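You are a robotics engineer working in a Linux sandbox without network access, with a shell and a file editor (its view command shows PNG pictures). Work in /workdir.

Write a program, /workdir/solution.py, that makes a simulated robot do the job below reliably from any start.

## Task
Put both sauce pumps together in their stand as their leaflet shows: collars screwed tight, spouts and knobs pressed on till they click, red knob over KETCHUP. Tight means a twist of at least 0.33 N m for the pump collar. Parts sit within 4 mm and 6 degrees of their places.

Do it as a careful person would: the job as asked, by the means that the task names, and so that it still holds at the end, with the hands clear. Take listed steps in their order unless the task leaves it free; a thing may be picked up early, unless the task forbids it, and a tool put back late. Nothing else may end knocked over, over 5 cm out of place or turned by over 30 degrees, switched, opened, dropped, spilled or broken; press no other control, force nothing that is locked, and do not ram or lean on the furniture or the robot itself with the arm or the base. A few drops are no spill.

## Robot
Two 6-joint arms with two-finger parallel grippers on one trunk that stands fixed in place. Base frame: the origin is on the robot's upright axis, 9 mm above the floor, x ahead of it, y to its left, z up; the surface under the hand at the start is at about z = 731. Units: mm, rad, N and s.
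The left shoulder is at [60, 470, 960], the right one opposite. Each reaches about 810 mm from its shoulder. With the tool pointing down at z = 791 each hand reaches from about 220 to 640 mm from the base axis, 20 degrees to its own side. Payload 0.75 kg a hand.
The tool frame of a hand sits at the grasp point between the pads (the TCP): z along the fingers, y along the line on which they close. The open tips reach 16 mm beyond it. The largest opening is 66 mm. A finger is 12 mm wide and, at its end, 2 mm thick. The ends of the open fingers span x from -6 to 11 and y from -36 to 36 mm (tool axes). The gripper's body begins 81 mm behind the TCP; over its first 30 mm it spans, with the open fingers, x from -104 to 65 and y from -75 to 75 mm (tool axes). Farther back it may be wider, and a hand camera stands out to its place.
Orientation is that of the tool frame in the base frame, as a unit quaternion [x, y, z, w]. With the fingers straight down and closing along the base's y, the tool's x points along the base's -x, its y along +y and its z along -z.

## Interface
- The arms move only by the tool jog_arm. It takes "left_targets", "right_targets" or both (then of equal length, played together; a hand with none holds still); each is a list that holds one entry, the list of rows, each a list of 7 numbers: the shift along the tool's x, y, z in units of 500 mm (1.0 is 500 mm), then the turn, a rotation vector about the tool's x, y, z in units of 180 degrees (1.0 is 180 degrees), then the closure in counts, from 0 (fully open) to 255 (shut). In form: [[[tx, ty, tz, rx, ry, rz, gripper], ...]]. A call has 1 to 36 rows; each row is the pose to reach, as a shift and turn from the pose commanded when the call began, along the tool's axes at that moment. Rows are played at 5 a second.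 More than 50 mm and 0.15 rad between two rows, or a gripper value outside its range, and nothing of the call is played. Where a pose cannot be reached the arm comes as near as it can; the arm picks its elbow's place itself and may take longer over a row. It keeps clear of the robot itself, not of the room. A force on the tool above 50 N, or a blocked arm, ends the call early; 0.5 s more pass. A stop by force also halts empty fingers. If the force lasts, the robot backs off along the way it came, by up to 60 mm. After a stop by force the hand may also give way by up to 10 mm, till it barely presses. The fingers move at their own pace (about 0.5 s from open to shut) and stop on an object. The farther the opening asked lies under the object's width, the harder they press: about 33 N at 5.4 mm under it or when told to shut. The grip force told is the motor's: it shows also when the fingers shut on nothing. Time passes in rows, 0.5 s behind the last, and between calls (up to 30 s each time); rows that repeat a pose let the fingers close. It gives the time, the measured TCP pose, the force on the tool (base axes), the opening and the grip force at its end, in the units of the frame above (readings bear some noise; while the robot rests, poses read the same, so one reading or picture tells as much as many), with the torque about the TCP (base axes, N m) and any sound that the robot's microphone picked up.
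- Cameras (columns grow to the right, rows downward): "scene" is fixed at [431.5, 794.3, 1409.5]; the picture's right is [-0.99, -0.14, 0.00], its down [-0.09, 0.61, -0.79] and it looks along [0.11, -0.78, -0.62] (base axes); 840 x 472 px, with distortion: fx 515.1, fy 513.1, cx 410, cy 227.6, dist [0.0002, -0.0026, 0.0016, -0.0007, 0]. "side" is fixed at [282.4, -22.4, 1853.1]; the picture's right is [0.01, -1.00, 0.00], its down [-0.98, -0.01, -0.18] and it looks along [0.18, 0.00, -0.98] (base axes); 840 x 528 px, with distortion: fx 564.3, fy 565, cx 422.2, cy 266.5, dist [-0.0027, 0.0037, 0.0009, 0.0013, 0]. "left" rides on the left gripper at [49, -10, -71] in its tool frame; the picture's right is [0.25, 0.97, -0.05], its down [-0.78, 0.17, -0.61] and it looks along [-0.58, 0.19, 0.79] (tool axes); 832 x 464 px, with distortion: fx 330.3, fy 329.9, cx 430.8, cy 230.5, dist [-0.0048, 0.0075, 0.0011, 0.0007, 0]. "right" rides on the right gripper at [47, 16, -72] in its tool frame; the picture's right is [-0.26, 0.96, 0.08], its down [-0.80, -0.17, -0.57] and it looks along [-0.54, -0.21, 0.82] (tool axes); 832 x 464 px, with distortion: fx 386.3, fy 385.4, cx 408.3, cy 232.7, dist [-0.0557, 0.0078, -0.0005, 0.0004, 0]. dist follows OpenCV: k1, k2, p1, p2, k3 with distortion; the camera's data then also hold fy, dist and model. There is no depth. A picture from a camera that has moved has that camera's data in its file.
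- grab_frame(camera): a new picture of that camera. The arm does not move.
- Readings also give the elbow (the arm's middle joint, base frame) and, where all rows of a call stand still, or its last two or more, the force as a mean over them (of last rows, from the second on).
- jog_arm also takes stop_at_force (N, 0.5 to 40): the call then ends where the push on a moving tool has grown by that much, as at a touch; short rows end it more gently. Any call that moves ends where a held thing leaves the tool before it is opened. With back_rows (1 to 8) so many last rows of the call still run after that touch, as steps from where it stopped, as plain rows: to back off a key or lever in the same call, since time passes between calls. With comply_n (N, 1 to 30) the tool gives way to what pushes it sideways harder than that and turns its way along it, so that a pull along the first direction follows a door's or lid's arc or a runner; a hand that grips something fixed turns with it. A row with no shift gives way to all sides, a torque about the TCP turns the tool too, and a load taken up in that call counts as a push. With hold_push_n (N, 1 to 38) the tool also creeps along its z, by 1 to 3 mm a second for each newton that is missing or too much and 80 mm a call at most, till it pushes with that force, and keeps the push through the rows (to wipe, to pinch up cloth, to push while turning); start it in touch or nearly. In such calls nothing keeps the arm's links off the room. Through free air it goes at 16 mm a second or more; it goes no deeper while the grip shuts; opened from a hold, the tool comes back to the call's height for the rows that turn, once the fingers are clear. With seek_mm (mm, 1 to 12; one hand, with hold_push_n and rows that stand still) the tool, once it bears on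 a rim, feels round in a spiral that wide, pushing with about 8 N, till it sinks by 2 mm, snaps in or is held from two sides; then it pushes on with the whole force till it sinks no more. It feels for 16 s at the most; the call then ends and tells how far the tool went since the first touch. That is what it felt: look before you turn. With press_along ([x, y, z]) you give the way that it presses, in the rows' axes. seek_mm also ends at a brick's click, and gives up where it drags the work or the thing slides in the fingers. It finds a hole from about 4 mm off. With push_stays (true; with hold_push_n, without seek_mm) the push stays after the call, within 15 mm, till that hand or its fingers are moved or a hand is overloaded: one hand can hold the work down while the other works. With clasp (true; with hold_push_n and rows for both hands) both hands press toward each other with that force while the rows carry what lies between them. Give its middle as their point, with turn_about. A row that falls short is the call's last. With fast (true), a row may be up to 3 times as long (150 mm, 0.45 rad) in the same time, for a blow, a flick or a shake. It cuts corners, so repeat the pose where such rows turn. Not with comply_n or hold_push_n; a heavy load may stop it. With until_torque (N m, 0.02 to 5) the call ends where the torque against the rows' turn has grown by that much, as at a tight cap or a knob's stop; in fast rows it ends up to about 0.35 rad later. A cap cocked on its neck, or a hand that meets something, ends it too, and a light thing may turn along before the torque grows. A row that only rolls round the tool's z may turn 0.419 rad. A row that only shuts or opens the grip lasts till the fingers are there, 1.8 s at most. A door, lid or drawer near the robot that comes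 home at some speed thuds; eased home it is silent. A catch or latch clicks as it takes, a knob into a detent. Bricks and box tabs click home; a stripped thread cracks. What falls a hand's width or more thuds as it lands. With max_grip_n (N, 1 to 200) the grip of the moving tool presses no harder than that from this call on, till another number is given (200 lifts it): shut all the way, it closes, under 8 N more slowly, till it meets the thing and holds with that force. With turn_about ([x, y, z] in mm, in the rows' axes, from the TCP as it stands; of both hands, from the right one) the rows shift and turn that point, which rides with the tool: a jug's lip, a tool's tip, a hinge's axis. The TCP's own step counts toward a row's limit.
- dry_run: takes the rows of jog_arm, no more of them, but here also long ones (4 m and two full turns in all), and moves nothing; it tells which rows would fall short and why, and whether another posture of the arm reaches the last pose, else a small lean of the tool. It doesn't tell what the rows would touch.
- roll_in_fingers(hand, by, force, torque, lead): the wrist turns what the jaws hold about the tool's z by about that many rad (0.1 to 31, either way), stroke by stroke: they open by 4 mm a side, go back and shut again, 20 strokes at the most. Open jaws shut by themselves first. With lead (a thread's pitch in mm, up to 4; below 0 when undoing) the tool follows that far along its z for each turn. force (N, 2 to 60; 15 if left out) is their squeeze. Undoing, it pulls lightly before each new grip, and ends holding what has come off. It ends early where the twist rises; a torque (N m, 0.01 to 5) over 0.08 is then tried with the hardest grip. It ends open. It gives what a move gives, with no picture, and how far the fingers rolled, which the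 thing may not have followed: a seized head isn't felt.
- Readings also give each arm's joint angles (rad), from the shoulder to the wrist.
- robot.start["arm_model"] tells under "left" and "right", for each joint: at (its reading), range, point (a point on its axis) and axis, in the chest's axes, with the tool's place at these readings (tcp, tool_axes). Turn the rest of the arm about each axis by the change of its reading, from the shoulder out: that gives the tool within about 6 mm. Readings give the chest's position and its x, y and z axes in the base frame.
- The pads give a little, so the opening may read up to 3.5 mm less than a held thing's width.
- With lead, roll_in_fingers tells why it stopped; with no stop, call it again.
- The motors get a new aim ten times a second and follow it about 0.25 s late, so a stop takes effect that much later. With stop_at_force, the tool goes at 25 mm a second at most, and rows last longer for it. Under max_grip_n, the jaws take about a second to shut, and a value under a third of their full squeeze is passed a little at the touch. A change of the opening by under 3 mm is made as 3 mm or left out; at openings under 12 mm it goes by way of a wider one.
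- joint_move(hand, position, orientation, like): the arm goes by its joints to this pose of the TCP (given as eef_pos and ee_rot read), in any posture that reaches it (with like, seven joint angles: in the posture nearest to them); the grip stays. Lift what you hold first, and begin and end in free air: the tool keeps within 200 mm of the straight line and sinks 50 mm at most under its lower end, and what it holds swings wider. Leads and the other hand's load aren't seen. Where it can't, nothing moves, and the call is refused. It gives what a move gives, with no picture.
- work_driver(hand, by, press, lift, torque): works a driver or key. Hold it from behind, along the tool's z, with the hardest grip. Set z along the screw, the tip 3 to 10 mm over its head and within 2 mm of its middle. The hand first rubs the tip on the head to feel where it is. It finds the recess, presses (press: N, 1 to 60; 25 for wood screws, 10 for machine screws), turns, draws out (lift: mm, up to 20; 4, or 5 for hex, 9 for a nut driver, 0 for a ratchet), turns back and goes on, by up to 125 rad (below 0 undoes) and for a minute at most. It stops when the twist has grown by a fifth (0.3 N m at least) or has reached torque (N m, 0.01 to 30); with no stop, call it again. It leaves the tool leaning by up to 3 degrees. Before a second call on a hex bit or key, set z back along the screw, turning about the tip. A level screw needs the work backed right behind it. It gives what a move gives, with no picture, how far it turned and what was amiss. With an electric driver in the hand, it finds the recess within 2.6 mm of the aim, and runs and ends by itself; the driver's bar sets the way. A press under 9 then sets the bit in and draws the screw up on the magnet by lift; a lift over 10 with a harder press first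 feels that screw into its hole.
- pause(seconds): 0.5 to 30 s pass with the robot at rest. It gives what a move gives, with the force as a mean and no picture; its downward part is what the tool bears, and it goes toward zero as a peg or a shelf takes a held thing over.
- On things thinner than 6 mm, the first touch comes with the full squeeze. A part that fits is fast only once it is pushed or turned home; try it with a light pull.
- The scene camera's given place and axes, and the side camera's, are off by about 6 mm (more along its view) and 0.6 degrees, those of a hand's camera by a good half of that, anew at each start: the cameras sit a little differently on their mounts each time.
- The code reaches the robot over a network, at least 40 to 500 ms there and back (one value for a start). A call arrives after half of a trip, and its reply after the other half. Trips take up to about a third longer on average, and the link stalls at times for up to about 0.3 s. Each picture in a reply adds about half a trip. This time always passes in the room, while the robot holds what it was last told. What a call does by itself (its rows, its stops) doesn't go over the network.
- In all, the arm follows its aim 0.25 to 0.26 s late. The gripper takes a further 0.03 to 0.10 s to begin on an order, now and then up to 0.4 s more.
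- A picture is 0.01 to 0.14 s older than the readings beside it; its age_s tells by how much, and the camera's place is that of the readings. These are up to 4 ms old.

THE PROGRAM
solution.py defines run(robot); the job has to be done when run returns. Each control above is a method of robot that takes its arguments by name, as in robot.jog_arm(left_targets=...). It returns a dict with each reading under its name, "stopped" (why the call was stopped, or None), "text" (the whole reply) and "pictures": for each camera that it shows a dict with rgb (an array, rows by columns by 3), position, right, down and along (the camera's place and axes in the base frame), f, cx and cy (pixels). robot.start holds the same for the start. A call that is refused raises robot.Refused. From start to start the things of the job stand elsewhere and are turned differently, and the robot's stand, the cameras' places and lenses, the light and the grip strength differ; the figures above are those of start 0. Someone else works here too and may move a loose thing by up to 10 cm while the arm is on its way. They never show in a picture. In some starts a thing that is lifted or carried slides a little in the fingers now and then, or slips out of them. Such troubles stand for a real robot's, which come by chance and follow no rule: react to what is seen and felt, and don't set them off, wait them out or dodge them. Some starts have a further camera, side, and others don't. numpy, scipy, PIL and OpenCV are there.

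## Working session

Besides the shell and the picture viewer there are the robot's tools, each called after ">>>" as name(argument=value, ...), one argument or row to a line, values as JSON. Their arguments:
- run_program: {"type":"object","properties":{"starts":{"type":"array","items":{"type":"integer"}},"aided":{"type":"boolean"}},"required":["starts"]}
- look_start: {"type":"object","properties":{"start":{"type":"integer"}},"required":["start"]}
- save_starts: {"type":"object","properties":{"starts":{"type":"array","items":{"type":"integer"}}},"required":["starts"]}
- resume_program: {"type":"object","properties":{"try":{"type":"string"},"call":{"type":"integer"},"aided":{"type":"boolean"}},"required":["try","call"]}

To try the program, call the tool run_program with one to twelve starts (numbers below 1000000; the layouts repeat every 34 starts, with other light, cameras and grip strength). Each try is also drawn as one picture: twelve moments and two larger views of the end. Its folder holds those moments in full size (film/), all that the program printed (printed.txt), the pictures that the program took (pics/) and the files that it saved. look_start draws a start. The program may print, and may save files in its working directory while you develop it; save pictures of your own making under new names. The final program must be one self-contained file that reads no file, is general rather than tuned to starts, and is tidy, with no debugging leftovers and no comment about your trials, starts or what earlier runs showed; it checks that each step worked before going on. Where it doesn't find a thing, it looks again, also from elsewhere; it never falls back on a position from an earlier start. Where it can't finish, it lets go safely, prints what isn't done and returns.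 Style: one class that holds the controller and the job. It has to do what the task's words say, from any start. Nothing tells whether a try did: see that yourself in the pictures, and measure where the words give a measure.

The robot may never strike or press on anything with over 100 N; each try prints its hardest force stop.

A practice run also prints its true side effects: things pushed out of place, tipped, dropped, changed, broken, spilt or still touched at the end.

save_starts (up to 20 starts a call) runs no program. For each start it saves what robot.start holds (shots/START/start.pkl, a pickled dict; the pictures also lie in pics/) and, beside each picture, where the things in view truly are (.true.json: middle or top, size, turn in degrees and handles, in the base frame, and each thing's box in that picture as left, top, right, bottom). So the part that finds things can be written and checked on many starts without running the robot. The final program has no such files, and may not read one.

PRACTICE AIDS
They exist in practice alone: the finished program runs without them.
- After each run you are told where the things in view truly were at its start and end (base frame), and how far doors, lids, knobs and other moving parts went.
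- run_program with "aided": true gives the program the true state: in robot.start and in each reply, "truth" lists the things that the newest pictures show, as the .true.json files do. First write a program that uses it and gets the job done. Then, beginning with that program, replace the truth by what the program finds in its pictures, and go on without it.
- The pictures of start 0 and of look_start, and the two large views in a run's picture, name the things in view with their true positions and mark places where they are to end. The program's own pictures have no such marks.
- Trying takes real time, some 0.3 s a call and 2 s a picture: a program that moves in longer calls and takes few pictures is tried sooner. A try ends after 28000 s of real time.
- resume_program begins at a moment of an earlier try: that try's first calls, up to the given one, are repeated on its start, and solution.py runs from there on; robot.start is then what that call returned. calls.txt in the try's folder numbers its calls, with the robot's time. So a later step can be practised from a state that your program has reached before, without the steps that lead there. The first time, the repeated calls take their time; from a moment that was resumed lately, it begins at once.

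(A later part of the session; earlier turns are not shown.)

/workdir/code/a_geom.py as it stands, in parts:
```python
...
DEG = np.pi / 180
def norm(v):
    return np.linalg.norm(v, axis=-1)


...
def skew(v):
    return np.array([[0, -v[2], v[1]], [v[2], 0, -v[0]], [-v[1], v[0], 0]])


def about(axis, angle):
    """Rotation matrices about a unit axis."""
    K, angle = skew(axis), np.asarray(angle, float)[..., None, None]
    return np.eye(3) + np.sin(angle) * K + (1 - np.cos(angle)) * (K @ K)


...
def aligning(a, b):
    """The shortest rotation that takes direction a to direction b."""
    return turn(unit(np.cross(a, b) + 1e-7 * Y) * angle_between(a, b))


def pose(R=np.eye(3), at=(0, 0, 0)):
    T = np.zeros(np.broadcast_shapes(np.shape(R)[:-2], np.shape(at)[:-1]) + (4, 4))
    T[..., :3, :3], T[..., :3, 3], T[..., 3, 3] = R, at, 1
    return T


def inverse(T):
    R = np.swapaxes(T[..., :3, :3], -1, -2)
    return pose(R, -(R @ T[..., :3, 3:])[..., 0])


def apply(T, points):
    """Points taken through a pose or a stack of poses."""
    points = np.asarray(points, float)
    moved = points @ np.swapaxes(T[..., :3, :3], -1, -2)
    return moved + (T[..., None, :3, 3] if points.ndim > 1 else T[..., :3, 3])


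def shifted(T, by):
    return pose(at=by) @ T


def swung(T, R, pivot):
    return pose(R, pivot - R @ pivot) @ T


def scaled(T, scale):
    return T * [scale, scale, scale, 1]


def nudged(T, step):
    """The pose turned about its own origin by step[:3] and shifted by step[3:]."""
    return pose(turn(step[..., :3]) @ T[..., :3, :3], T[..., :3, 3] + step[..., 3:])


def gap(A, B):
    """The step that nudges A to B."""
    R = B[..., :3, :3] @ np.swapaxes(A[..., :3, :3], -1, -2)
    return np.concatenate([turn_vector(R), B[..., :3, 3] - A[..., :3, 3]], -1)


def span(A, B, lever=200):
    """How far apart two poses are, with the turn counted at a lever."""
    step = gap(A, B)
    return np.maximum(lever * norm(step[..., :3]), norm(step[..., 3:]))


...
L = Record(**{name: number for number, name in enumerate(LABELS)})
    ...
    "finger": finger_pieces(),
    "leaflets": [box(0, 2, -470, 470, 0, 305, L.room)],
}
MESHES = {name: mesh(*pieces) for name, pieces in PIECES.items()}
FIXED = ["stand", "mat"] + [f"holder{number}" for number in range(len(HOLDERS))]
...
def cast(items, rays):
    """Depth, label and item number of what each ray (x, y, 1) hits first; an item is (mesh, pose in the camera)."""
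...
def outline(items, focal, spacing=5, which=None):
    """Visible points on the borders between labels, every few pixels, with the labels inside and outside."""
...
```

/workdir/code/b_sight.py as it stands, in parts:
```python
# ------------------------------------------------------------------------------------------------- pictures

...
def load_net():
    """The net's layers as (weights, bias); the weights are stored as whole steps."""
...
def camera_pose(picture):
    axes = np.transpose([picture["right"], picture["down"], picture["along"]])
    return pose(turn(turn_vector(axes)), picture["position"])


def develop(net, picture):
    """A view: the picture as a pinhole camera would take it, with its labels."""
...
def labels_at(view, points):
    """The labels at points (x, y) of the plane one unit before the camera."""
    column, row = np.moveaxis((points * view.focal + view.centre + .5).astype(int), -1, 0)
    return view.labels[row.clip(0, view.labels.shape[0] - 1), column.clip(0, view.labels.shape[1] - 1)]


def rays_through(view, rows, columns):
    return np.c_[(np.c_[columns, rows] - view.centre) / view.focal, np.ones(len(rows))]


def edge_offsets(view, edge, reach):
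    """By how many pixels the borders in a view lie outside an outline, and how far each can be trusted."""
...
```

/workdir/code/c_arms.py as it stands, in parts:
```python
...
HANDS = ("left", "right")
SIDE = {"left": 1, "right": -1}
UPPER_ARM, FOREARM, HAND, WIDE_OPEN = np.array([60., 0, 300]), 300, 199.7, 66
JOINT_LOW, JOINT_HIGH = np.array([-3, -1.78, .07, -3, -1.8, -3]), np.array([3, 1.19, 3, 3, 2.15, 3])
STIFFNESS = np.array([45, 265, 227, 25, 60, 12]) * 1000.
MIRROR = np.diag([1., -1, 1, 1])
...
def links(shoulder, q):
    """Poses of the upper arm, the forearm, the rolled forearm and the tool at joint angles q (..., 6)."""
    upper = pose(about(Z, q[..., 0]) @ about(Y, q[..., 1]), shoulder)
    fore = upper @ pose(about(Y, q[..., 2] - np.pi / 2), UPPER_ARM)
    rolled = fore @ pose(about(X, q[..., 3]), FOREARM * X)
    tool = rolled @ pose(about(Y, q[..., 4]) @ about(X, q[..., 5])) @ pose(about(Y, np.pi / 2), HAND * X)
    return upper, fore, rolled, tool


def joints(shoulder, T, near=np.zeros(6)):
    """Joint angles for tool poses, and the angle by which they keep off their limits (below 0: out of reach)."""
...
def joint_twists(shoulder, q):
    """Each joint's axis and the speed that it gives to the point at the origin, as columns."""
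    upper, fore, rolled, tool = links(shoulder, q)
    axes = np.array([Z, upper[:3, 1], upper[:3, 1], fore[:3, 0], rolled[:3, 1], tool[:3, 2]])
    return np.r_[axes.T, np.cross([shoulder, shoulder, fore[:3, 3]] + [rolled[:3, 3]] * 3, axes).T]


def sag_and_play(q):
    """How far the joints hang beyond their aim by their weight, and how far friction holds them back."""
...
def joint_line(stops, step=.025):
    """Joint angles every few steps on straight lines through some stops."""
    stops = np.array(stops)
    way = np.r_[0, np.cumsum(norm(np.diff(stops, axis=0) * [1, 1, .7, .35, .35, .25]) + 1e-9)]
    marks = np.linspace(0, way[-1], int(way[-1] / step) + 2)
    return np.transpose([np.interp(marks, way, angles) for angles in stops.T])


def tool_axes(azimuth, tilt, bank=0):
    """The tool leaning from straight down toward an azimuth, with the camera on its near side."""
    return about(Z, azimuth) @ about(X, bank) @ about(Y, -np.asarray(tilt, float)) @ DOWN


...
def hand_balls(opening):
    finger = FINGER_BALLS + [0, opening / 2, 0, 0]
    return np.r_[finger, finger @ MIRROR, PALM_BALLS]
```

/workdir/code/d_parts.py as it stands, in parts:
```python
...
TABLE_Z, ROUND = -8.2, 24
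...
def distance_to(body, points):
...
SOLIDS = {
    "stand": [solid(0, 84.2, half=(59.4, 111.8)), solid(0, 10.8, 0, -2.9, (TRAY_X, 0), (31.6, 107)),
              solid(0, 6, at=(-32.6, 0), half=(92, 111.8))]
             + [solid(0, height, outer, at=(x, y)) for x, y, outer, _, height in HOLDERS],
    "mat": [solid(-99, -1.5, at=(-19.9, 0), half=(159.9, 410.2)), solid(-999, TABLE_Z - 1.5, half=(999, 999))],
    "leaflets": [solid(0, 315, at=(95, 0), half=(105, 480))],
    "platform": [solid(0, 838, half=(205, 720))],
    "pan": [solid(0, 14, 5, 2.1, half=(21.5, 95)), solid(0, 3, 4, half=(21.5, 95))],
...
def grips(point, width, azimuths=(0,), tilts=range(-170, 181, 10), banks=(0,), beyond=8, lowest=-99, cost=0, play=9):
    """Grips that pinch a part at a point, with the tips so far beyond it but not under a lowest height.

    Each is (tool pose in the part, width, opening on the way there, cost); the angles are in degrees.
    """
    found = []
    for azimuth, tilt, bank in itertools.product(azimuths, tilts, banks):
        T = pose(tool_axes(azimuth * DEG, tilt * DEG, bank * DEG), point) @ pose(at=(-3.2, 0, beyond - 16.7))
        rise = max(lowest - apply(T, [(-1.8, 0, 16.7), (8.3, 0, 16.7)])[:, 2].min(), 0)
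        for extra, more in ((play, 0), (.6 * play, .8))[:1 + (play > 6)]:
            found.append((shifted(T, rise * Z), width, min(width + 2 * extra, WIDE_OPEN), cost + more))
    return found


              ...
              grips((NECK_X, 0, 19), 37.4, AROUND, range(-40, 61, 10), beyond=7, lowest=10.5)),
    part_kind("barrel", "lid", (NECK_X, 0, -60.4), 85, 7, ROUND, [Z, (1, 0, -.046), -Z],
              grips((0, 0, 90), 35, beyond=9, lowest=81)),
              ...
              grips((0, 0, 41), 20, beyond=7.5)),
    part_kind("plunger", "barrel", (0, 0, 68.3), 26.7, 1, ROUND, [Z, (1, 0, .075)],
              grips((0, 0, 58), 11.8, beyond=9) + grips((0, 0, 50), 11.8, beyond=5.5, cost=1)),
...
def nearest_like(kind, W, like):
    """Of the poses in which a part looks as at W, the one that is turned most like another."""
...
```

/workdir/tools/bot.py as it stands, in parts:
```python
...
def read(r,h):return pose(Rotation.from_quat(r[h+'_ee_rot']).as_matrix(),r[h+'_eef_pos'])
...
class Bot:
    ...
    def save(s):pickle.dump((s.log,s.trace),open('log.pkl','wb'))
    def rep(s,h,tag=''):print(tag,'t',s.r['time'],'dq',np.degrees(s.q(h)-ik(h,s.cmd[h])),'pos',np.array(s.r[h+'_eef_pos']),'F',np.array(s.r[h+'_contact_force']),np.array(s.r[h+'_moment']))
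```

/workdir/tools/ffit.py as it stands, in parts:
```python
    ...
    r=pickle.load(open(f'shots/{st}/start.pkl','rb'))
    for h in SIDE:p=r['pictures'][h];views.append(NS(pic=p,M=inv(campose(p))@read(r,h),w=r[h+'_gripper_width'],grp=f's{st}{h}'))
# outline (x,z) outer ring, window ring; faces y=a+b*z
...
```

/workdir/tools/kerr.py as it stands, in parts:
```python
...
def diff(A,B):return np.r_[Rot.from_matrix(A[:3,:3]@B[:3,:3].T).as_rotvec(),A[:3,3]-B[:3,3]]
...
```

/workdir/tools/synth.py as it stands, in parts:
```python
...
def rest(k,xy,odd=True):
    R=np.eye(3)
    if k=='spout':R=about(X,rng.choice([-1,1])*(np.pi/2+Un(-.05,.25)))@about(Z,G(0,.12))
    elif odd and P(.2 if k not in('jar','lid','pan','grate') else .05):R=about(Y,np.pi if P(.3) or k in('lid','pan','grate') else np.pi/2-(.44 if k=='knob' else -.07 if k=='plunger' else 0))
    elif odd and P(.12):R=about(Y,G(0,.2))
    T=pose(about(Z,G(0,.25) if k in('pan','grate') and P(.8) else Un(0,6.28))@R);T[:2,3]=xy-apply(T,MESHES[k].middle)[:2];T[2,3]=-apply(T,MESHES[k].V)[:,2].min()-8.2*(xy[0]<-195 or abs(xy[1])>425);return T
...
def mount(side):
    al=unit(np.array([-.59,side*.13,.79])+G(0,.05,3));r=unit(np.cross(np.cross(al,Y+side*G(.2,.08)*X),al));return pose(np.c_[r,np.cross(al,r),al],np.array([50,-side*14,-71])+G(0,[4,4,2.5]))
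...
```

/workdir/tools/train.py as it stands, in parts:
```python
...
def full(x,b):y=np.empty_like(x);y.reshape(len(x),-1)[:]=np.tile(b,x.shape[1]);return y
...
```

```bash
cd /workdir; python - <<'E'
p='/workdir/code/d_parts.py';s=open(p).read()
s=s.replace("(1, 0, -.046)","(1, 0, .046)").replace("(1, 0, .075)","(1, 0, -.075)")
s=s.replace('''    Each is (tool pose in the part, width, opening on the way there, cost); the angles are in degrees.''','''    Each is (pose of the tips in the part, width, opening on the way there, cost); the angles are in degrees.''')
s=s.replace('''@ pose(at=(-3.2, 0, beyond - 16.7))
        rise = max(lowest - apply(T, [(-1.8, 0, 16.7), (8.3, 0, 16.7)])[:, 2].min(), 0)''','''@ pose(at=beyond * Z)
        rise = max(lowest - T[2, 3] + 5 * abs(T[2, 0]), 0)''')
open(p,'w').write(s)
p='/workdir/code/c_arms.py';s=open(p).read()
s=s.replace("STIFFNESS =","TIPS = np.array([3.2, 0, 16.7])\nSTIFFNESS =")
open(p,'w').write(s)
p='/workdir/code/a_geom.py';s=open(p).read()
s=s.replace('''def nudged(''','''def stretched(T, scale):
    return pose(T[..., :3, :3], T[..., :3, 3] * scale)


def nudged(''')
open(p,'w').write(s)
E
cat > code/e_know.py <<'E'
# -------------------------------------------------------------------------------------------------- the job

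PASSING = (.2, .2, .2, .6, .6, .6)


class PumpAssembly:
    """Knows where things are, moves the arms and does the job.

    All that has a place is a frame in one tree: parts hang from the stand, from the part that they sit in or from a
    hand. One Kalman filter holds these frames, the common scale of the parts and the offsets of the joints.
    A step that goes wrong raises RuntimeError and is tried again from what is then seen.
    """

    def __init__(self, robot):
        self.robot, self.net, self.random = robot, load_net(), np.random.default_rng(0)
        self.frames, self.parts, self.views, self.cameras, self.arms = [], [], [], {}, []
        self.offsets = np.r_[-.03, np.zeros(12)]
        self.P = np.diag(np.r_[.04, np.tile([.6, .5, .6, 1.7, 1.7, 4], 2) * DEG] ** 2)
        self.stand = self.add_frame(None, np.eye(4), (.03, .03, 5, 20, 20, 10), "stand")
        self.landmarks = [self.stand] + [self.add_frame(self.stand, np.eye(4), (0, 0, 0, .7, .7, 0), shape)
                                         for shape in FIXED[1:]]
        self.add_frame(self.stand, pose(about(Y, .52), (165, 0, 0)), shape="leaflets")
        for number, hand in enumerate(HANDS):
            self.arms.append(Record(hand=hand, shoulder=np.array([60., 470 * SIDE[hand], 960]), opening=WIDE_OPEN,
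                                    slot=slice(1 + 6 * number, 7 + 6 * number), way=np.zeros(6), trim=np.zeros(6),
                                    aim=None, in_step=False, held=None))
        self.note(robot.start)
        for arm, other in zip(self.arms, self.arms[::-1]):
            arm.other, arm.last_seen = other, arm.reading
            arm.tool = self.add_frame(None, np.eye(4), PASSING, arm=arm)
            arm.fingers = [self.add_frame(arm.tool, np.eye(4), shape="finger") for _ in range(2)]
            arm.mount = inverse(arm.reading) @ camera_pose(robot.start["pictures"][arm.hand])
            self.cameras[arm.hand] = self.add_frame(arm.tool, arm.mount, (.35, .35, .35, 3, 3, 4))
        for name, picture in robot.start["pictures"].items():
            if name not in HANDS:
                self.cameras[name] = self.add_frame(None, camera_pose(picture), (.5, .5, .5, 7, 7, 7))

    # ------------------------------------------------------------------------------------- where things are

    @property
    def scale(self):
        return np.exp(self.offsets[0])

    def add_frame(self, parent, T, spread=None, shape=None, arm=None):
        frame = Record(parent=parent, T=T, shape=shape, arm=arm, slot=None, known=True, number=len(self.frames),
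                       scales=shape not in (None, "finger"))
        self.frames.append(frame)
        if spread is not None:
            frame.slot, self.P = slice(len(self.P), len(self.P) + 6), np.pad(self.P, (0, 6))
            self.loosen(frame, spread)
        return frame

    def loosen(self, frame, spread, keep=0.):
        """Makes a frame as unsure as the spread (degrees, mm) says, keeping a share of what was known."""
        self.P[frame.slot] *= keep
        self.P[:, frame.slot] *= keep
        self.P[frame.slot, frame.slot] += np.diag(np.multiply(spread, [DEG] * 3 + [1] * 3) ** 2) * (1 - keep ** 2)

    def size(self, frame):
        return self.scale if frame and frame.scales else 1

    def angles(self, arm):
        return arm.q + self.offsets[arm.slot]

    def base_of(self, frame):
        if frame.parent:
            return self.pose_of(frame.parent)
        return links(frame.arm.shoulder, self.angles(frame.arm))[3] if frame.arm else np.eye(4)

    def pose_of(self, frame):
        return self.base_of(frame) @ stretched(frame.T, self.size(frame.parent))

    def in_world(self, frame, T):
        return self.pose_of(frame) @ stretched(T, self.size(frame))

    def in_frame(self, frame, W):
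        return stretched(inverse(self.pose_of(frame)) @ W, 1 / self.size(frame))

    def hang(self, part, parent, spread):
        part.T, part.parent = self.in_frame(parent, self.pose_of(part)), parent
        self.loosen(part, spread)

    def twists(self, frame):
        """How a frame turns and shifts, about the origin, with each of the filter's unknowns."""
        J, base = self.twists(frame.parent) if frame.parent else np.zeros((6, len(self.P))), self.base_of(frame)
        R, shift = base[:3, :3], base[:3, :3] @ frame.T[:3, 3] * self.size(frame.parent)
        if frame.arm:
            J[:, frame.arm.slot] = joint_twists(frame.arm.shoulder, self.angles(frame.arm))
        if frame.parent and frame.parent.scales:
            J[3:, 0] += shift
        if frame.slot:
            J[:, frame.slot] = np.block([[R, 0 * R], [skew(base[:3, 3] + shift) @ R, R * self.size(frame.parent)]])
        return J

    def belief(self):
        return self.offsets, [frame.T for frame in self.frames], self.P.copy()

    def believe(self, belief, step=None):
        self.offsets, poses, self.P = belief[0], belief[1], belief[2].copy()
        for frame, T in zip(self.frames, poses):
            frame.T = nudged(T, step[frame.slot]) if frame.slot and step is not None else T
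        if step is not None:
            self.offsets = self.offsets + step[:len(self.offsets)]

    # ---------------------------------------------------------------------------------------------- looking

    def in_sight(self, view):
        """The frames that a view may show, and their meshes and poses in its camera."""
        to_camera, frames, items = inverse(self.pose_of(view.camera)), [], []
        for frame in self.frames:
            if frame.shape and frame.known and (view.camera.slot or not frame.parent or not frame.parent.arm):
                shape, M = MESHES[frame.shape], scaled(to_camera @ self.pose_of(frame), self.size(frame))
                middle = apply(M, shape.middle)
                if (np.abs(middle[:2]) < middle[2] * view.centre * 1.1 / view.focal + 1.7 * shape.radius).all():
                    frames.append(frame)
                    items.append((shape, M))
        return frames, items

    def fit(self, views, wanted):
        """Fits all that is unsure to the outlines of some frames; gives (points matched, points due) for each."""
        start, step, numbers = self.belief(), np.zeros(len(self.P)), {frame.number for frame in wanted}
        for cooling in .55 ** np.arange(12):
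            H, g, widest, tally = np.zeros_like(self.P), np.zeros_like(step), 0, np.zeros((len(self.frames), 2))
            for view in views:
                frames, items = self.in_sight(view)
                which = [k for k, frame in enumerate(frames) if frame.number in numbers
                         and (frame.shape != "finger" or frame.parent is view.camera.parent)]
                edge, C = outline(items, view.focal, 9, which), self.pose_of(view.camera)
                slope = np.c_[edge.normal, -(edge.normal * edge.P[:, :2]).sum(1) / edge.P[:, 2]] @ C[:3, :3].T
                zoom = view.focal / edge.P[:, 2]
                rows = np.c_[np.cross(apply(C, edge.P), slope), slope] * zoom[:, None]
                spread, moves, camera = np.zeros(len(rows)), {}, self.twists(view.camera)
                for k in np.unique(edge.item):
                    A, own = self.twists(frames[k]) - camera, edge.item == k
                    A[3:, 0] -= C[:3, :3] @ items[k][1][:3, 3] * frames[k].scales
                    spread[own], moves[k] = np.sqrt(np.abs((rows[own] @ (A @ self.P @ A.T) * rows[own]).sum(1))), A
                spread, grain = np.minimum(spread, 25) * cooling, np.hypot(.6, .2 * zoom)
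                offset, trust, hidden = edge_offsets(view, edge, 2.5 * spread + 4 * grain)
                weight = trust / (1 + (offset / (1.5 * grain + 1.2 * spread)) ** 2) ** 2 / (grain ** 2 + spread ** 2 / 10)
                for k, A in moves.items():
                    own = edge.item == k
                    terms = np.c_[rows[own], offset[own], grain[own]]
                    S = terms.T @ (terms * weight[own, None]) * 25 / (25 + own.sum())
                    S -= np.outer(S[7], S[7]) / (S[7, 7] + 6)
                    H, g = H + A.T @ S[:6, :6] @ A, g + A.T @ S[:6, 6]
                    due = own & ~hidden
                    tally[frames[k].number] += (due & (trust > 0) & (np.abs(offset) < 2 * grain)).sum(), due.sum()
                    widest = max(widest, np.median(spread[own] / grain[own]))
            P = np.linalg.solve(np.eye(len(H)) + self.P @ H, self.P)
            step = P @ (g + H @ step)
            self.believe(start, step)
            if widest < .6 and cooling < 1:
                break
        self.P = (P + P.T) / 2
        return tally

    def take_in(self, pictures):
        """Corrects what is known by new pictures, and notes which parts do not show where they should."""
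        views = [develop(self.net, picture) for picture in pictures.values()]
        for view, name in zip(views, pictures):
            view.camera = self.cameras[name]
        wanted = self.landmarks + self.parts
        for arm in self.arms:
            if arm.hand in pictures:
                self.note_pose(arm, camera_pose(pictures[arm.hand]) @ inverse(arm.mount), arm.q)
            keep, arm.last_seen = np.exp(-span(arm.last_seen, arm.reading) / 150), arm.reading
            arm.tool.T = nudged(np.eye(4), gap(np.eye(4), arm.tool.T) * keep)
            self.loosen(arm.tool, PASSING, keep)
            for finger, side in zip(arm.fingers, (np.eye(4), MIRROR)):
                finger.T = side @ pose(at=Y * arm.width / 2)
            wanted = wanted + arm.fingers * (not self.parts)
        start = self.belief()
        matched, due = self.fit(views, wanted).T
        for part in self.parts:
            part.fit = matched[part.number] / due[part.number] if due[part.number] >= 20 else None
        amiss = [part.number for part in self.parts if part.fit is not None and part.fit < .3]
        if amiss:
            self.believe(start)
            self.fit(views, [frame for frame in wanted if frame.number not in amiss])
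        for view in views:
            view.camera = Record(parent=self.stand, T=self.in_frame(self.stand, self.pose_of(view.camera)), slot=None,
                                 arm=None)
        self.views = self.views[-9:] + views
        return matched[self.stand.number] / max(due[self.stand.number], 20)

    def look(self, *cameras):
        return self.take_in({name: self.robot.grab_frame(camera=name)["pictures"][name] for name in cameras})

    def ground(self, points):
        """The height of the mat or the table under points of the stand's frame."""
        return np.where((np.abs(points[..., :2] + (19.9, 0)) < (159.9, 410.2)).all(-1), 0, TABLE_Z)

    def guesses(self, kind, views):
        """Poses in the stand's frame for the best part of a kind among the pixels that no known part explains."""
        worth, sights, open_views = np.full(256, -.15), [np.zeros((0, 7))], []
        worth[[L.room, L.mat]], worth[[L.robot, BEYOND]], worth[kind.labels] = -1, 0, .6
        for view in views:
            rows, columns = np.nonzero(worth[view.labels] > 0)
            rays, labels = rays_through(view, rows, columns), view.labels.copy()
            swollen = swung(np.eye(4), np.eye(3) * (1 + 4 / kind.shape.radius), kind.shape.middle)
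            taken = cast([(shape, M @ swollen) for shape, M in self.in_sight(view)[1] if shape is kind.shape], rays)[2] >= 0
            labels[rows[taken], columns[taken]] = BEYOND
            open_views.append(Record(**{**vars(view), "labels": labels}))
            C = view.camera.T
            sights.append(np.c_[0 * rays + C[:3, 3], rays @ C[:3, :3].T, labels[rows, columns]][~taken])
        sights = np.concatenate(sights)
        if len(sights) < 12:
            return []

        def score(poses):
            total = 0
            for view in open_views:
                points = apply(inverse(view.camera.T) @ poses, kind.dots)
                found = labels_at(view, points[..., :2] / np.maximum(points[..., 2:], 1))
                total = total + (worth[found] + .5 * (found == kind.dot_labels)).mean(-1)
            return total

        def climb(poses):
            for size in .6 ** np.arange(7):
                steps = self.random.normal(0, size, (len(poses), 24, 6)) * (np.arange(24) > 0)[:, None]
                tries = nudged(poses[:, None] @ middle, steps * [.05, .05, .2, wide, wide, 2.5]) @ inverse(middle)
                scores = score(tries)
                poses, scores = tries[np.arange(len(poses)), scores.argmax(1)], scores.max(1)
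                best = np.argsort(-scores)[:int(6 + 14 * size)]
                poses, scores = poses[best], scores[best]
            return poses, scores

        count, wide, middle = 1500, 1 + kind.shape.radius / 9, pose(at=kind.dots.mean(0))
        origin, ray, label = np.split(self.random.choice(sights, count), [3, 6], axis=1)
        poses = pose(about(Z, self.random.uniform(0, 2 * np.pi, count))) @ self.random.choice(kind.rests, count)
        dot = kind.dots[(self.random.random((count, len(kind.dots))) + (kind.dot_labels == label)).argmax(1)]
        dot = (poses @ pose(at=dot))[:, :3, 3]
        fall = np.minimum(ray[:, 2:], -.02)
        level = np.where(np.arange(count) % 4, self.ground(origin + ray * (dot - origin)[:, 2:] / fall),
                         self.random.uniform(0, 125, count))
        poses = shifted(poses, origin + ray * (level[:, None] + (dot - origin)[:, 2:]) / fall - dot)
        best = climb(poses[np.argsort(-score(poses) + .2 * (level > 0))[:12]])[0][0]
        poses = np.array([pose(about(Z, azimuth * DEG)) @ rest for rest in kind.rests for azimuth in range(
            0, 360 // kind.turns if abs(rest[2, 2]) > .99 else 360, 30)])
        lowest = apply(best, kind.shape.V)[:, 2].min()
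        poses = shifted(poses, ((best - poses) @ middle)[:, :3, 3] * [1, 1, 0] + lowest * Z)
        poses, scores = climb(np.r_[poses, best[None]])
        found = []
        for T in poses[scores > max(.8 * scores[0], .45)]:
            if all(span(T @ middle, nearest_like(kind, other, T) @ middle, 25) > 8 for other in found):
                found.append(T)
        return found[:3]

    def find(self, part):
        """Seeks a part in the latest views."""
        part.known, part.parent, tries = False, self.stand, []
        for T in self.guesses(part.kind, self.views):
            part.T, part.known = T, True
            self.loosen(part, (5, 5, 6, 3, 3, 2.5))
            matched, due = self.fit(self.views, [part])[part.number]
            tries.append((matched / (due + 15), part.T))
        part.fit, part.T = max(tries, key=lambda found: found[0], default=(0, part.T))
        part.known = part.fit > .3
        self.lay(part, 1.5)
        return part.known

    def lay(self, part, slack):
        """Takes a loose part to rest flat on the ground if it nearly does."""
        kind, middle = part.kind, apply(part.T, part.kind.shape.middle)
        if kind.name == "ball":
            part.T = pose(at=middle - kind.shape.middle)
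            return self.loosen(part, (0, 0, 0, slack, slack, 1))
        if kind.turns == ROUND:
            part.T = part.T @ pose(about(Z, np.arctan2(part.T[2, 1], part.T[2, 0])))
        flat = swung(part.T, aligning(part.T[:3, 2], Z * np.sign(part.T[2, 2] + 1e-9)), middle)
        air = apply(flat, kind.shape.V)[:, 2].min() - self.ground(middle)
        if span(flat, part.T, max(kind.shape.radius, 40)) < 3.5 and abs(air) < 3:
            part.T = shifted(flat, -air * Z)
            return self.loosen(part, (.3, .3, slack, slack, slack, .4))
        return self.loosen(part, (2.5, 2.5, 1.5 * slack, slack, slack, 1))

    def redness(self, frame, label, side=0):
        """How red the pixels with a label are on a frame, or on its one side."""
        colours = [np.zeros((0, 3))]
        for view in self.views:
            rows, columns = np.nonzero(view.labels == label)
            rays, M = rays_through(view, rows, columns), inverse(self.in_frame(frame, self.pose_of(view.camera)))
            depth, _, owner = cast([(MESHES[frame.shape], M)], rays)
            colours.append(view.rgb[rows, columns][(owner == 0) & (apply(inverse(M), rays * depth[:, None])[:, 1] * side >= 0)])
        red, green, _ = np.concatenate(colours).T
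        return np.median((red - green) / (red + green + 1)) if len(red) else 0

E
cat > code/f_move.py <<'E'
    # ----------------------------------------------------------------------------------------------- moving

    def note_pose(self, arm, reading, q):
        arm.reading, arm.q = reading, joints(arm.shoulder, reading, q)[0] if abs(q[4]) > .05 else q

    def note(self, reply):
        for arm in self.arms:
            at, quaternion, angles, arm.width, arm.force, arm.moment = (np.array(reply[f"{arm.hand}_{name}"]) for name in (
                "eef_pos", "ee_rot", "joint angles", "gripper_width", "contact_force", "moment"))
            self.note_pose(arm, pose(Rotation.from_quat(quaternion).as_matrix(), at),
                           np.delete(angles, 2) * np.where([1, 0, 0, 1, 0, 1], -SIDE[arm.hand], 1))
        self.heard = reply.get("text", "")

    def play(self, arm, aims, **options):
        """Commands the tool through poses; tells whether a stop that the options ask for ended it."""
        rows = [arm.aim]
        for aim in aims:
            last, step = rows[-1], gap(rows[-1], aim)
            count = int(max(norm(step[:3]) / .14, norm(step[3:]) / 47)) + 1
            rows += [nudged(last, step * (k + 1) / count) for k in range(count)]
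        while len(rows) > 1:
            steps = gap(np.eye(4), inverse(arm.aim) @ np.array(rows[1:37]))
            steps = steps[np.cumsum(norm(steps[:, :3]) > 2.9) == 0]
            targets = np.c_[steps[:, 3:] / 500, steps[:, :3] / np.pi, [round(255 - 255 * arm.opening / WIDE_OPEN)] * len(steps)]
            reply = self.robot.jog_arm(**{f"{arm.hand}_targets": [targets.tolist()]}, **options)
            self.note(reply)
            rows = rows[len(steps):]
            arm.aim = rows[0]
            if reply["stopped"]:
                arm.aim, arm.way, arm.in_step = arm.reading, np.zeros(6), False
                if "as much as was asked" in reply["text"]:
                    return True
                raise RuntimeError(f"the {arm.hand} arm was stopped: {reply['stopped']}")
        return False

    def drive(self, arm, path, push=None, **options):
        """Takes the joints along a path, making up for sag and friction; in touch, with a push (N) at the tips."""
        path = np.array(path) - self.offsets[arm.slot]
        (sag, play), ways = sag_and_play(path), []
        for step in np.diff(np.r_[arm.q[None], path], axis=0):
            arm.way = np.clip(arm.way + step / (.015 * DEG), -1, 1)
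            ways.append(arm.way)
        aims = path - sag + ways * play + arm.trim
        if push is not None:
            aims += [np.r_[np.cross(apply(links(arm.shoulder, q)[3], TIPS), push), push] @ joint_twists(arm.shoulder, q)
                     / STIFFNESS for q in path]
        stopped = self.play(arm, links(arm.shoulder, np.r_[aims, aims[-1:]])[3], **options)
        if push is None and abs(arm.q[4]) > .15 and norm(path[-1] - arm.q) < .1:
            miss = span(links(arm.shoulder, path[-1])[3], arm.reading, 100)
            arm.trim = .9 * arm.trim + (path[-1] - arm.q) * np.clip(miss / 4, .25, .9)
        return stopped

    def reach(self, arm, T, near=None):
        return joints(arm.shoulder, T @ inverse(arm.tool.T), self.angles(arm) if near is None else near)

    def glide(self, arm, T, pace=8, push=None):
        """Moves the tool in a straight line, by about so many mm a row."""
        here = self.pose_of(arm.tool)
        shares = (1 - np.cos(np.linspace(0, np.pi, int(span(here, T) / pace + 2.7))[1:])) / 2
        path, margin = self.reach(arm, nudged(here, gap(here, T) * shares[:, None]))
        if margin.min() < -.04:
            raise RuntimeError(f"the {arm.hand} arm does not reach that far")
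        self.drive(arm, path, push)

    def close_in(self, arm, T, within=1., pace=8):
        """Glides through free air and corrects until the tool is within so many mm of the pose."""
        for _ in range(4):
            self.glide(arm, T, pace)
            if norm(gap(self.pose_of(arm.tool), T) * [60, 60, 60, 1, 1, .5]) < within:
                break

    def open_to(self, arm, opening):
        arm.opening = min(opening, WIDE_OPEN)
        self.play(arm, [arm.aim] * 2)

    def room(self, tools, balls, obstacles, far):
        """For each solid and each tool pose, how far it stays from balls that ride with the tool, up to far."""
        groups = np.pad(balls, ((0, -len(balls) % 16), (0, 0)), "edge").reshape(-1, 16, 4).astype("f")
        centres, found = groups[..., :3].mean(1), [np.full(len(tools), far, "f")]
        reach = (norm(groups[..., :3] - centres[:, None]) + groups[..., 3]).max(1) + far
        for shape, W, size in obstacles:
            M = (inverse(W) @ tools / size).astype("f")
            coarse = apply(M, centres).astype("f")
            for body in SOLIDS[shape]:
                i, j = np.nonzero(distance_to(body, coarse) * size < reach)
                if len(i):
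                    points = groups[j, :, :3] @ M[i, :3, :3].swapaxes(1, 2) + M[i, None, :3, 3]
                    found.append(found[0].copy())
                    np.minimum.at(found[-1], i, (distance_to(body, points) * size - groups[j, :, 3]).min(1))
        return np.array(found)

    def obstacles(self, but=None):
        return [("platform", np.eye(4), 1)] + [
            (frame.shape, self.pose_of(frame), self.scale) for frame in self.frames
            if frame.shape in SOLIDS and frame.known and frame is not but and not (frame.parent and frame.parent.arm)]

    def load(self, arm):
        """Balls round a hand and what it holds, in the tool's frame."""
        balls = hand_balls(max(arm.width, arm.opening))
        if arm.held:
            balls = np.r_[balls, np.insert(apply(scaled(arm.held.T, self.scale), arm.held.kind.cloud), 3, 3, axis=1)]
        return balls

    def apart(self, arm, path, others):
        """For each posture of an arm, how far it stays from the other arm in any of its postures."""
        found = []
        for one, postures in ((arm, path), (arm.other, others)):
            balls = [(0, 0, -5, 40), (0, 40, -70, 55), (0, -40, -70, 55), (40, 0, -90, 42), (-70, 0, -120, 50),
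                     (0, 0, -135, 50), (0, 0, -200, 55)]
            if one.held:
                balls.append((*apply(one.held.T, one.held.kind.shape.middle), one.held.kind.shape.radius))
            balls, (_, fore, _, tool) = np.array(balls), links(one.shoulder, np.array(postures))
            found += [np.concatenate([apply(tool, balls[:, :3]), apply(fore, np.outer([60, 150, 230], X))], 1),
                      np.r_[balls[:, 3], 55, 55, 55]]
        own, radii, theirs, their_radii = found
        return (norm(own[:, :, None, None] - theirs) - radii[:, None, None] - their_radii).min((1, 2, 3))

    def home(self, arm):
        return np.array([-.1 * SIDE[arm.hand], -.45, 1.95, 0, 1.25, 0])

    def routes(self, arm, start, goal):
        """Ways from one posture to another, the plainest first."""
        def raised(q, height):
            tool = links(arm.shoulder, q)[3][:3, 3]
            return q - np.eye(6)[1] * max(height - tool[2], 0) / max(norm(tool - arm.shoulder), 300)

        heights = links(arm.shoulder, np.array([start, goal]))[3][:, 2, 3]
        for height in heights.min() + np.array([0, 30, 60, 100, 140, 190, 250, 320]):
            yield [start, raised(start, height), raised((start + goal) / 2, height), raised(goal, height), goal]
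        for number in range(60):
            via = [raised(q, height + self.random.uniform(20, 200)) + self.random.normal(0, number / 300, 6)
                   for q, height in zip((start, goal), heights)]
            between = self.home(arm) + self.random.random() * ((via[0] + via[1]) / 2 - self.home(arm))
            yield np.clip([start, via[0], between, via[1], goal], JOINT_LOW + [0, 0, .35, 0, 0, 0], JOINT_HIGH)

    def travel(self, arm, goal):
        """Takes an arm to a posture on a way that keeps clear of everything; the other arm makes room."""
        start, balls, obstacles, best = self.angles(arm), self.load(arm), self.obstacles(), (-np.inf, None)
        if norm(goal - start) < .01:
            return
        for stops in self.routes(arm, start, goal):
            path = joint_line(stops, .018)
            tools = links(arm.shoulder, path)[3]
            room, way = self.room(tools, balls, obstacles, 25).min(0), np.r_[0, np.cumsum(span(tools[1:], tools[:-1], 100))]
            need = np.minimum(min(room[0], 8) - 2 + .2 * way, min(room[-1], 8) - 2 + .2 * (way[-1] - way)).clip(None, 22)
            best = max(best, ((room - need).min(), stops, room[1:-1].min(initial=25) - min(room[0], room[-1], 5)),
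                       key=lambda found: found[0])
            if best[0] >= 0:
                break
        if best[2] < -2:
            raise RuntimeError(f"the {arm.hand} arm finds no free way")
        path = joint_line(best[1], .004)
        gaps = self.apart(arm, path[::5], [self.angles(arm.other)])
        if gaps.min() < min(gaps[0] - 3, 15) and goal is not arm.parked:
            self.park(arm.other)
        ramp = np.cumsum([1, 2, 4, 7, 10] + [13] * (len(path) // 13))
        ramp = np.r_[0, ramp[ramp < len(path) / 2]]
        self.drive(arm, path[np.unique(np.r_[ramp[1:], len(path) // 2, len(path) - 1 - ramp])])
        if not arm.in_step:
            self.get_in_step(arm, self.angles(arm))

    def get_in_step(self, arm, q):
        """An absolute move in free air, after which the commanded pose is known exactly."""
        q = q - self.offsets[arm.slot]
        aim = links(arm.shoulder, q - sag_and_play(q)[0])[3]
        like = np.insert(q * np.where([1, 0, 0, 1, 0, 1], -SIDE[arm.hand], 1), 2, 0)
        self.note(self.robot.joint_move(hand=arm.hand, position=aim[:3, 3].tolist(), like=like.tolist(),
                                        orientation=Rotation.from_matrix(aim[:3, :3]).as_quat().tolist()))
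        arm.aim, arm.way, arm.in_step = aim, np.zeros(6), True

    def park(self, arm):
        self.travel(arm, arm.parked)

    def make_room(self, arm, postures):
        if self.apart(arm, postures, [self.angles(arm.other)]).min() < 15:
            self.park(arm.other)

    def watch(self, arm, point, others, rise=30):
        """Puts a hand where its camera sees a point from about so many degrees above, clear of the other arm."""
        radial = np.arctan2(*(point - arm.shoulder)[1::-1])
        aside, above, distance = (grid.ravel() for grid in np.meshgrid(
            np.arange(-60, 61, 15), rise + np.arange(-10, 31, 10), [170, 210, 260, 330]))
        R = tool_axes(radial + aside * DEG, (52 - above) * DEG)
        eyes = point - R @ arm.mount[:3, 2] * distance[:, None]
        postures, margin = self.reach(arm, pose(R, eyes - R @ arm.mount[:3, 3]), np.zeros(6))
        cost = np.abs(aside) / 40 + np.abs(above - rise) / 20 + distance / 60 + 99 * (margin < .03)
        tools = links(arm.shoulder, postures)[3]
        cost += 99 * (self.room(tools, self.load(arm), self.obstacles(), 30).min(0) < 28)
        cost += 99 * (self.apart(arm, postures, others) < 18)
        ring = point + 14 * np.array([X, Y, -X, -Y, 0 * Z])
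        busy = links(arm.other.shoulder, np.array(others[-1]))[3]
        bodies = [(MESHES[shape], scaled(W, size)) for shape, W, size in self.obstacles() if shape in MESHES]
        bodies += [(MESHES["finger"], busy @ finger.T) for finger in arm.other.fingers]
        for k in np.argsort(cost)[:30]:
            to_camera = inverse(tools[k] @ arm.mount)
            points = apply(to_camera, ring)
            cost[k] += 1.5 * (cast([(shape, to_camera @ W) for shape, W in bodies], points / points[:, 2:])[0]
                              < points[:, 2] - 30).sum() - 9
        if cost.min() > 50:
            return False
        self.travel(arm, postures[cost.argmin()])
        return True

E
python - <<'E'
p='/workdir/code/f_move.py';s=open(p).read()
s=s.replace('''    def home(self, arm):
        return np.array([-.1 * SIDE[arm.hand], -.45, 1.95, 0, 1.25, 0])

''','').replace('self.home(arm)','arm.parked')
open(p,'w').write(s)
p='/workdir/code/e_know.py';s=open(p).read()
s=s.replace("aim=None, in_step=False, held=None))","parked=np.array([-.1 * SIDE[hand], -.45, 1.95, 0, 1.25, 0]), aim=None,\n                                    in_step=False, held=None))")
open(p,'w').write(s)
E
```

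```text
(no output)
```

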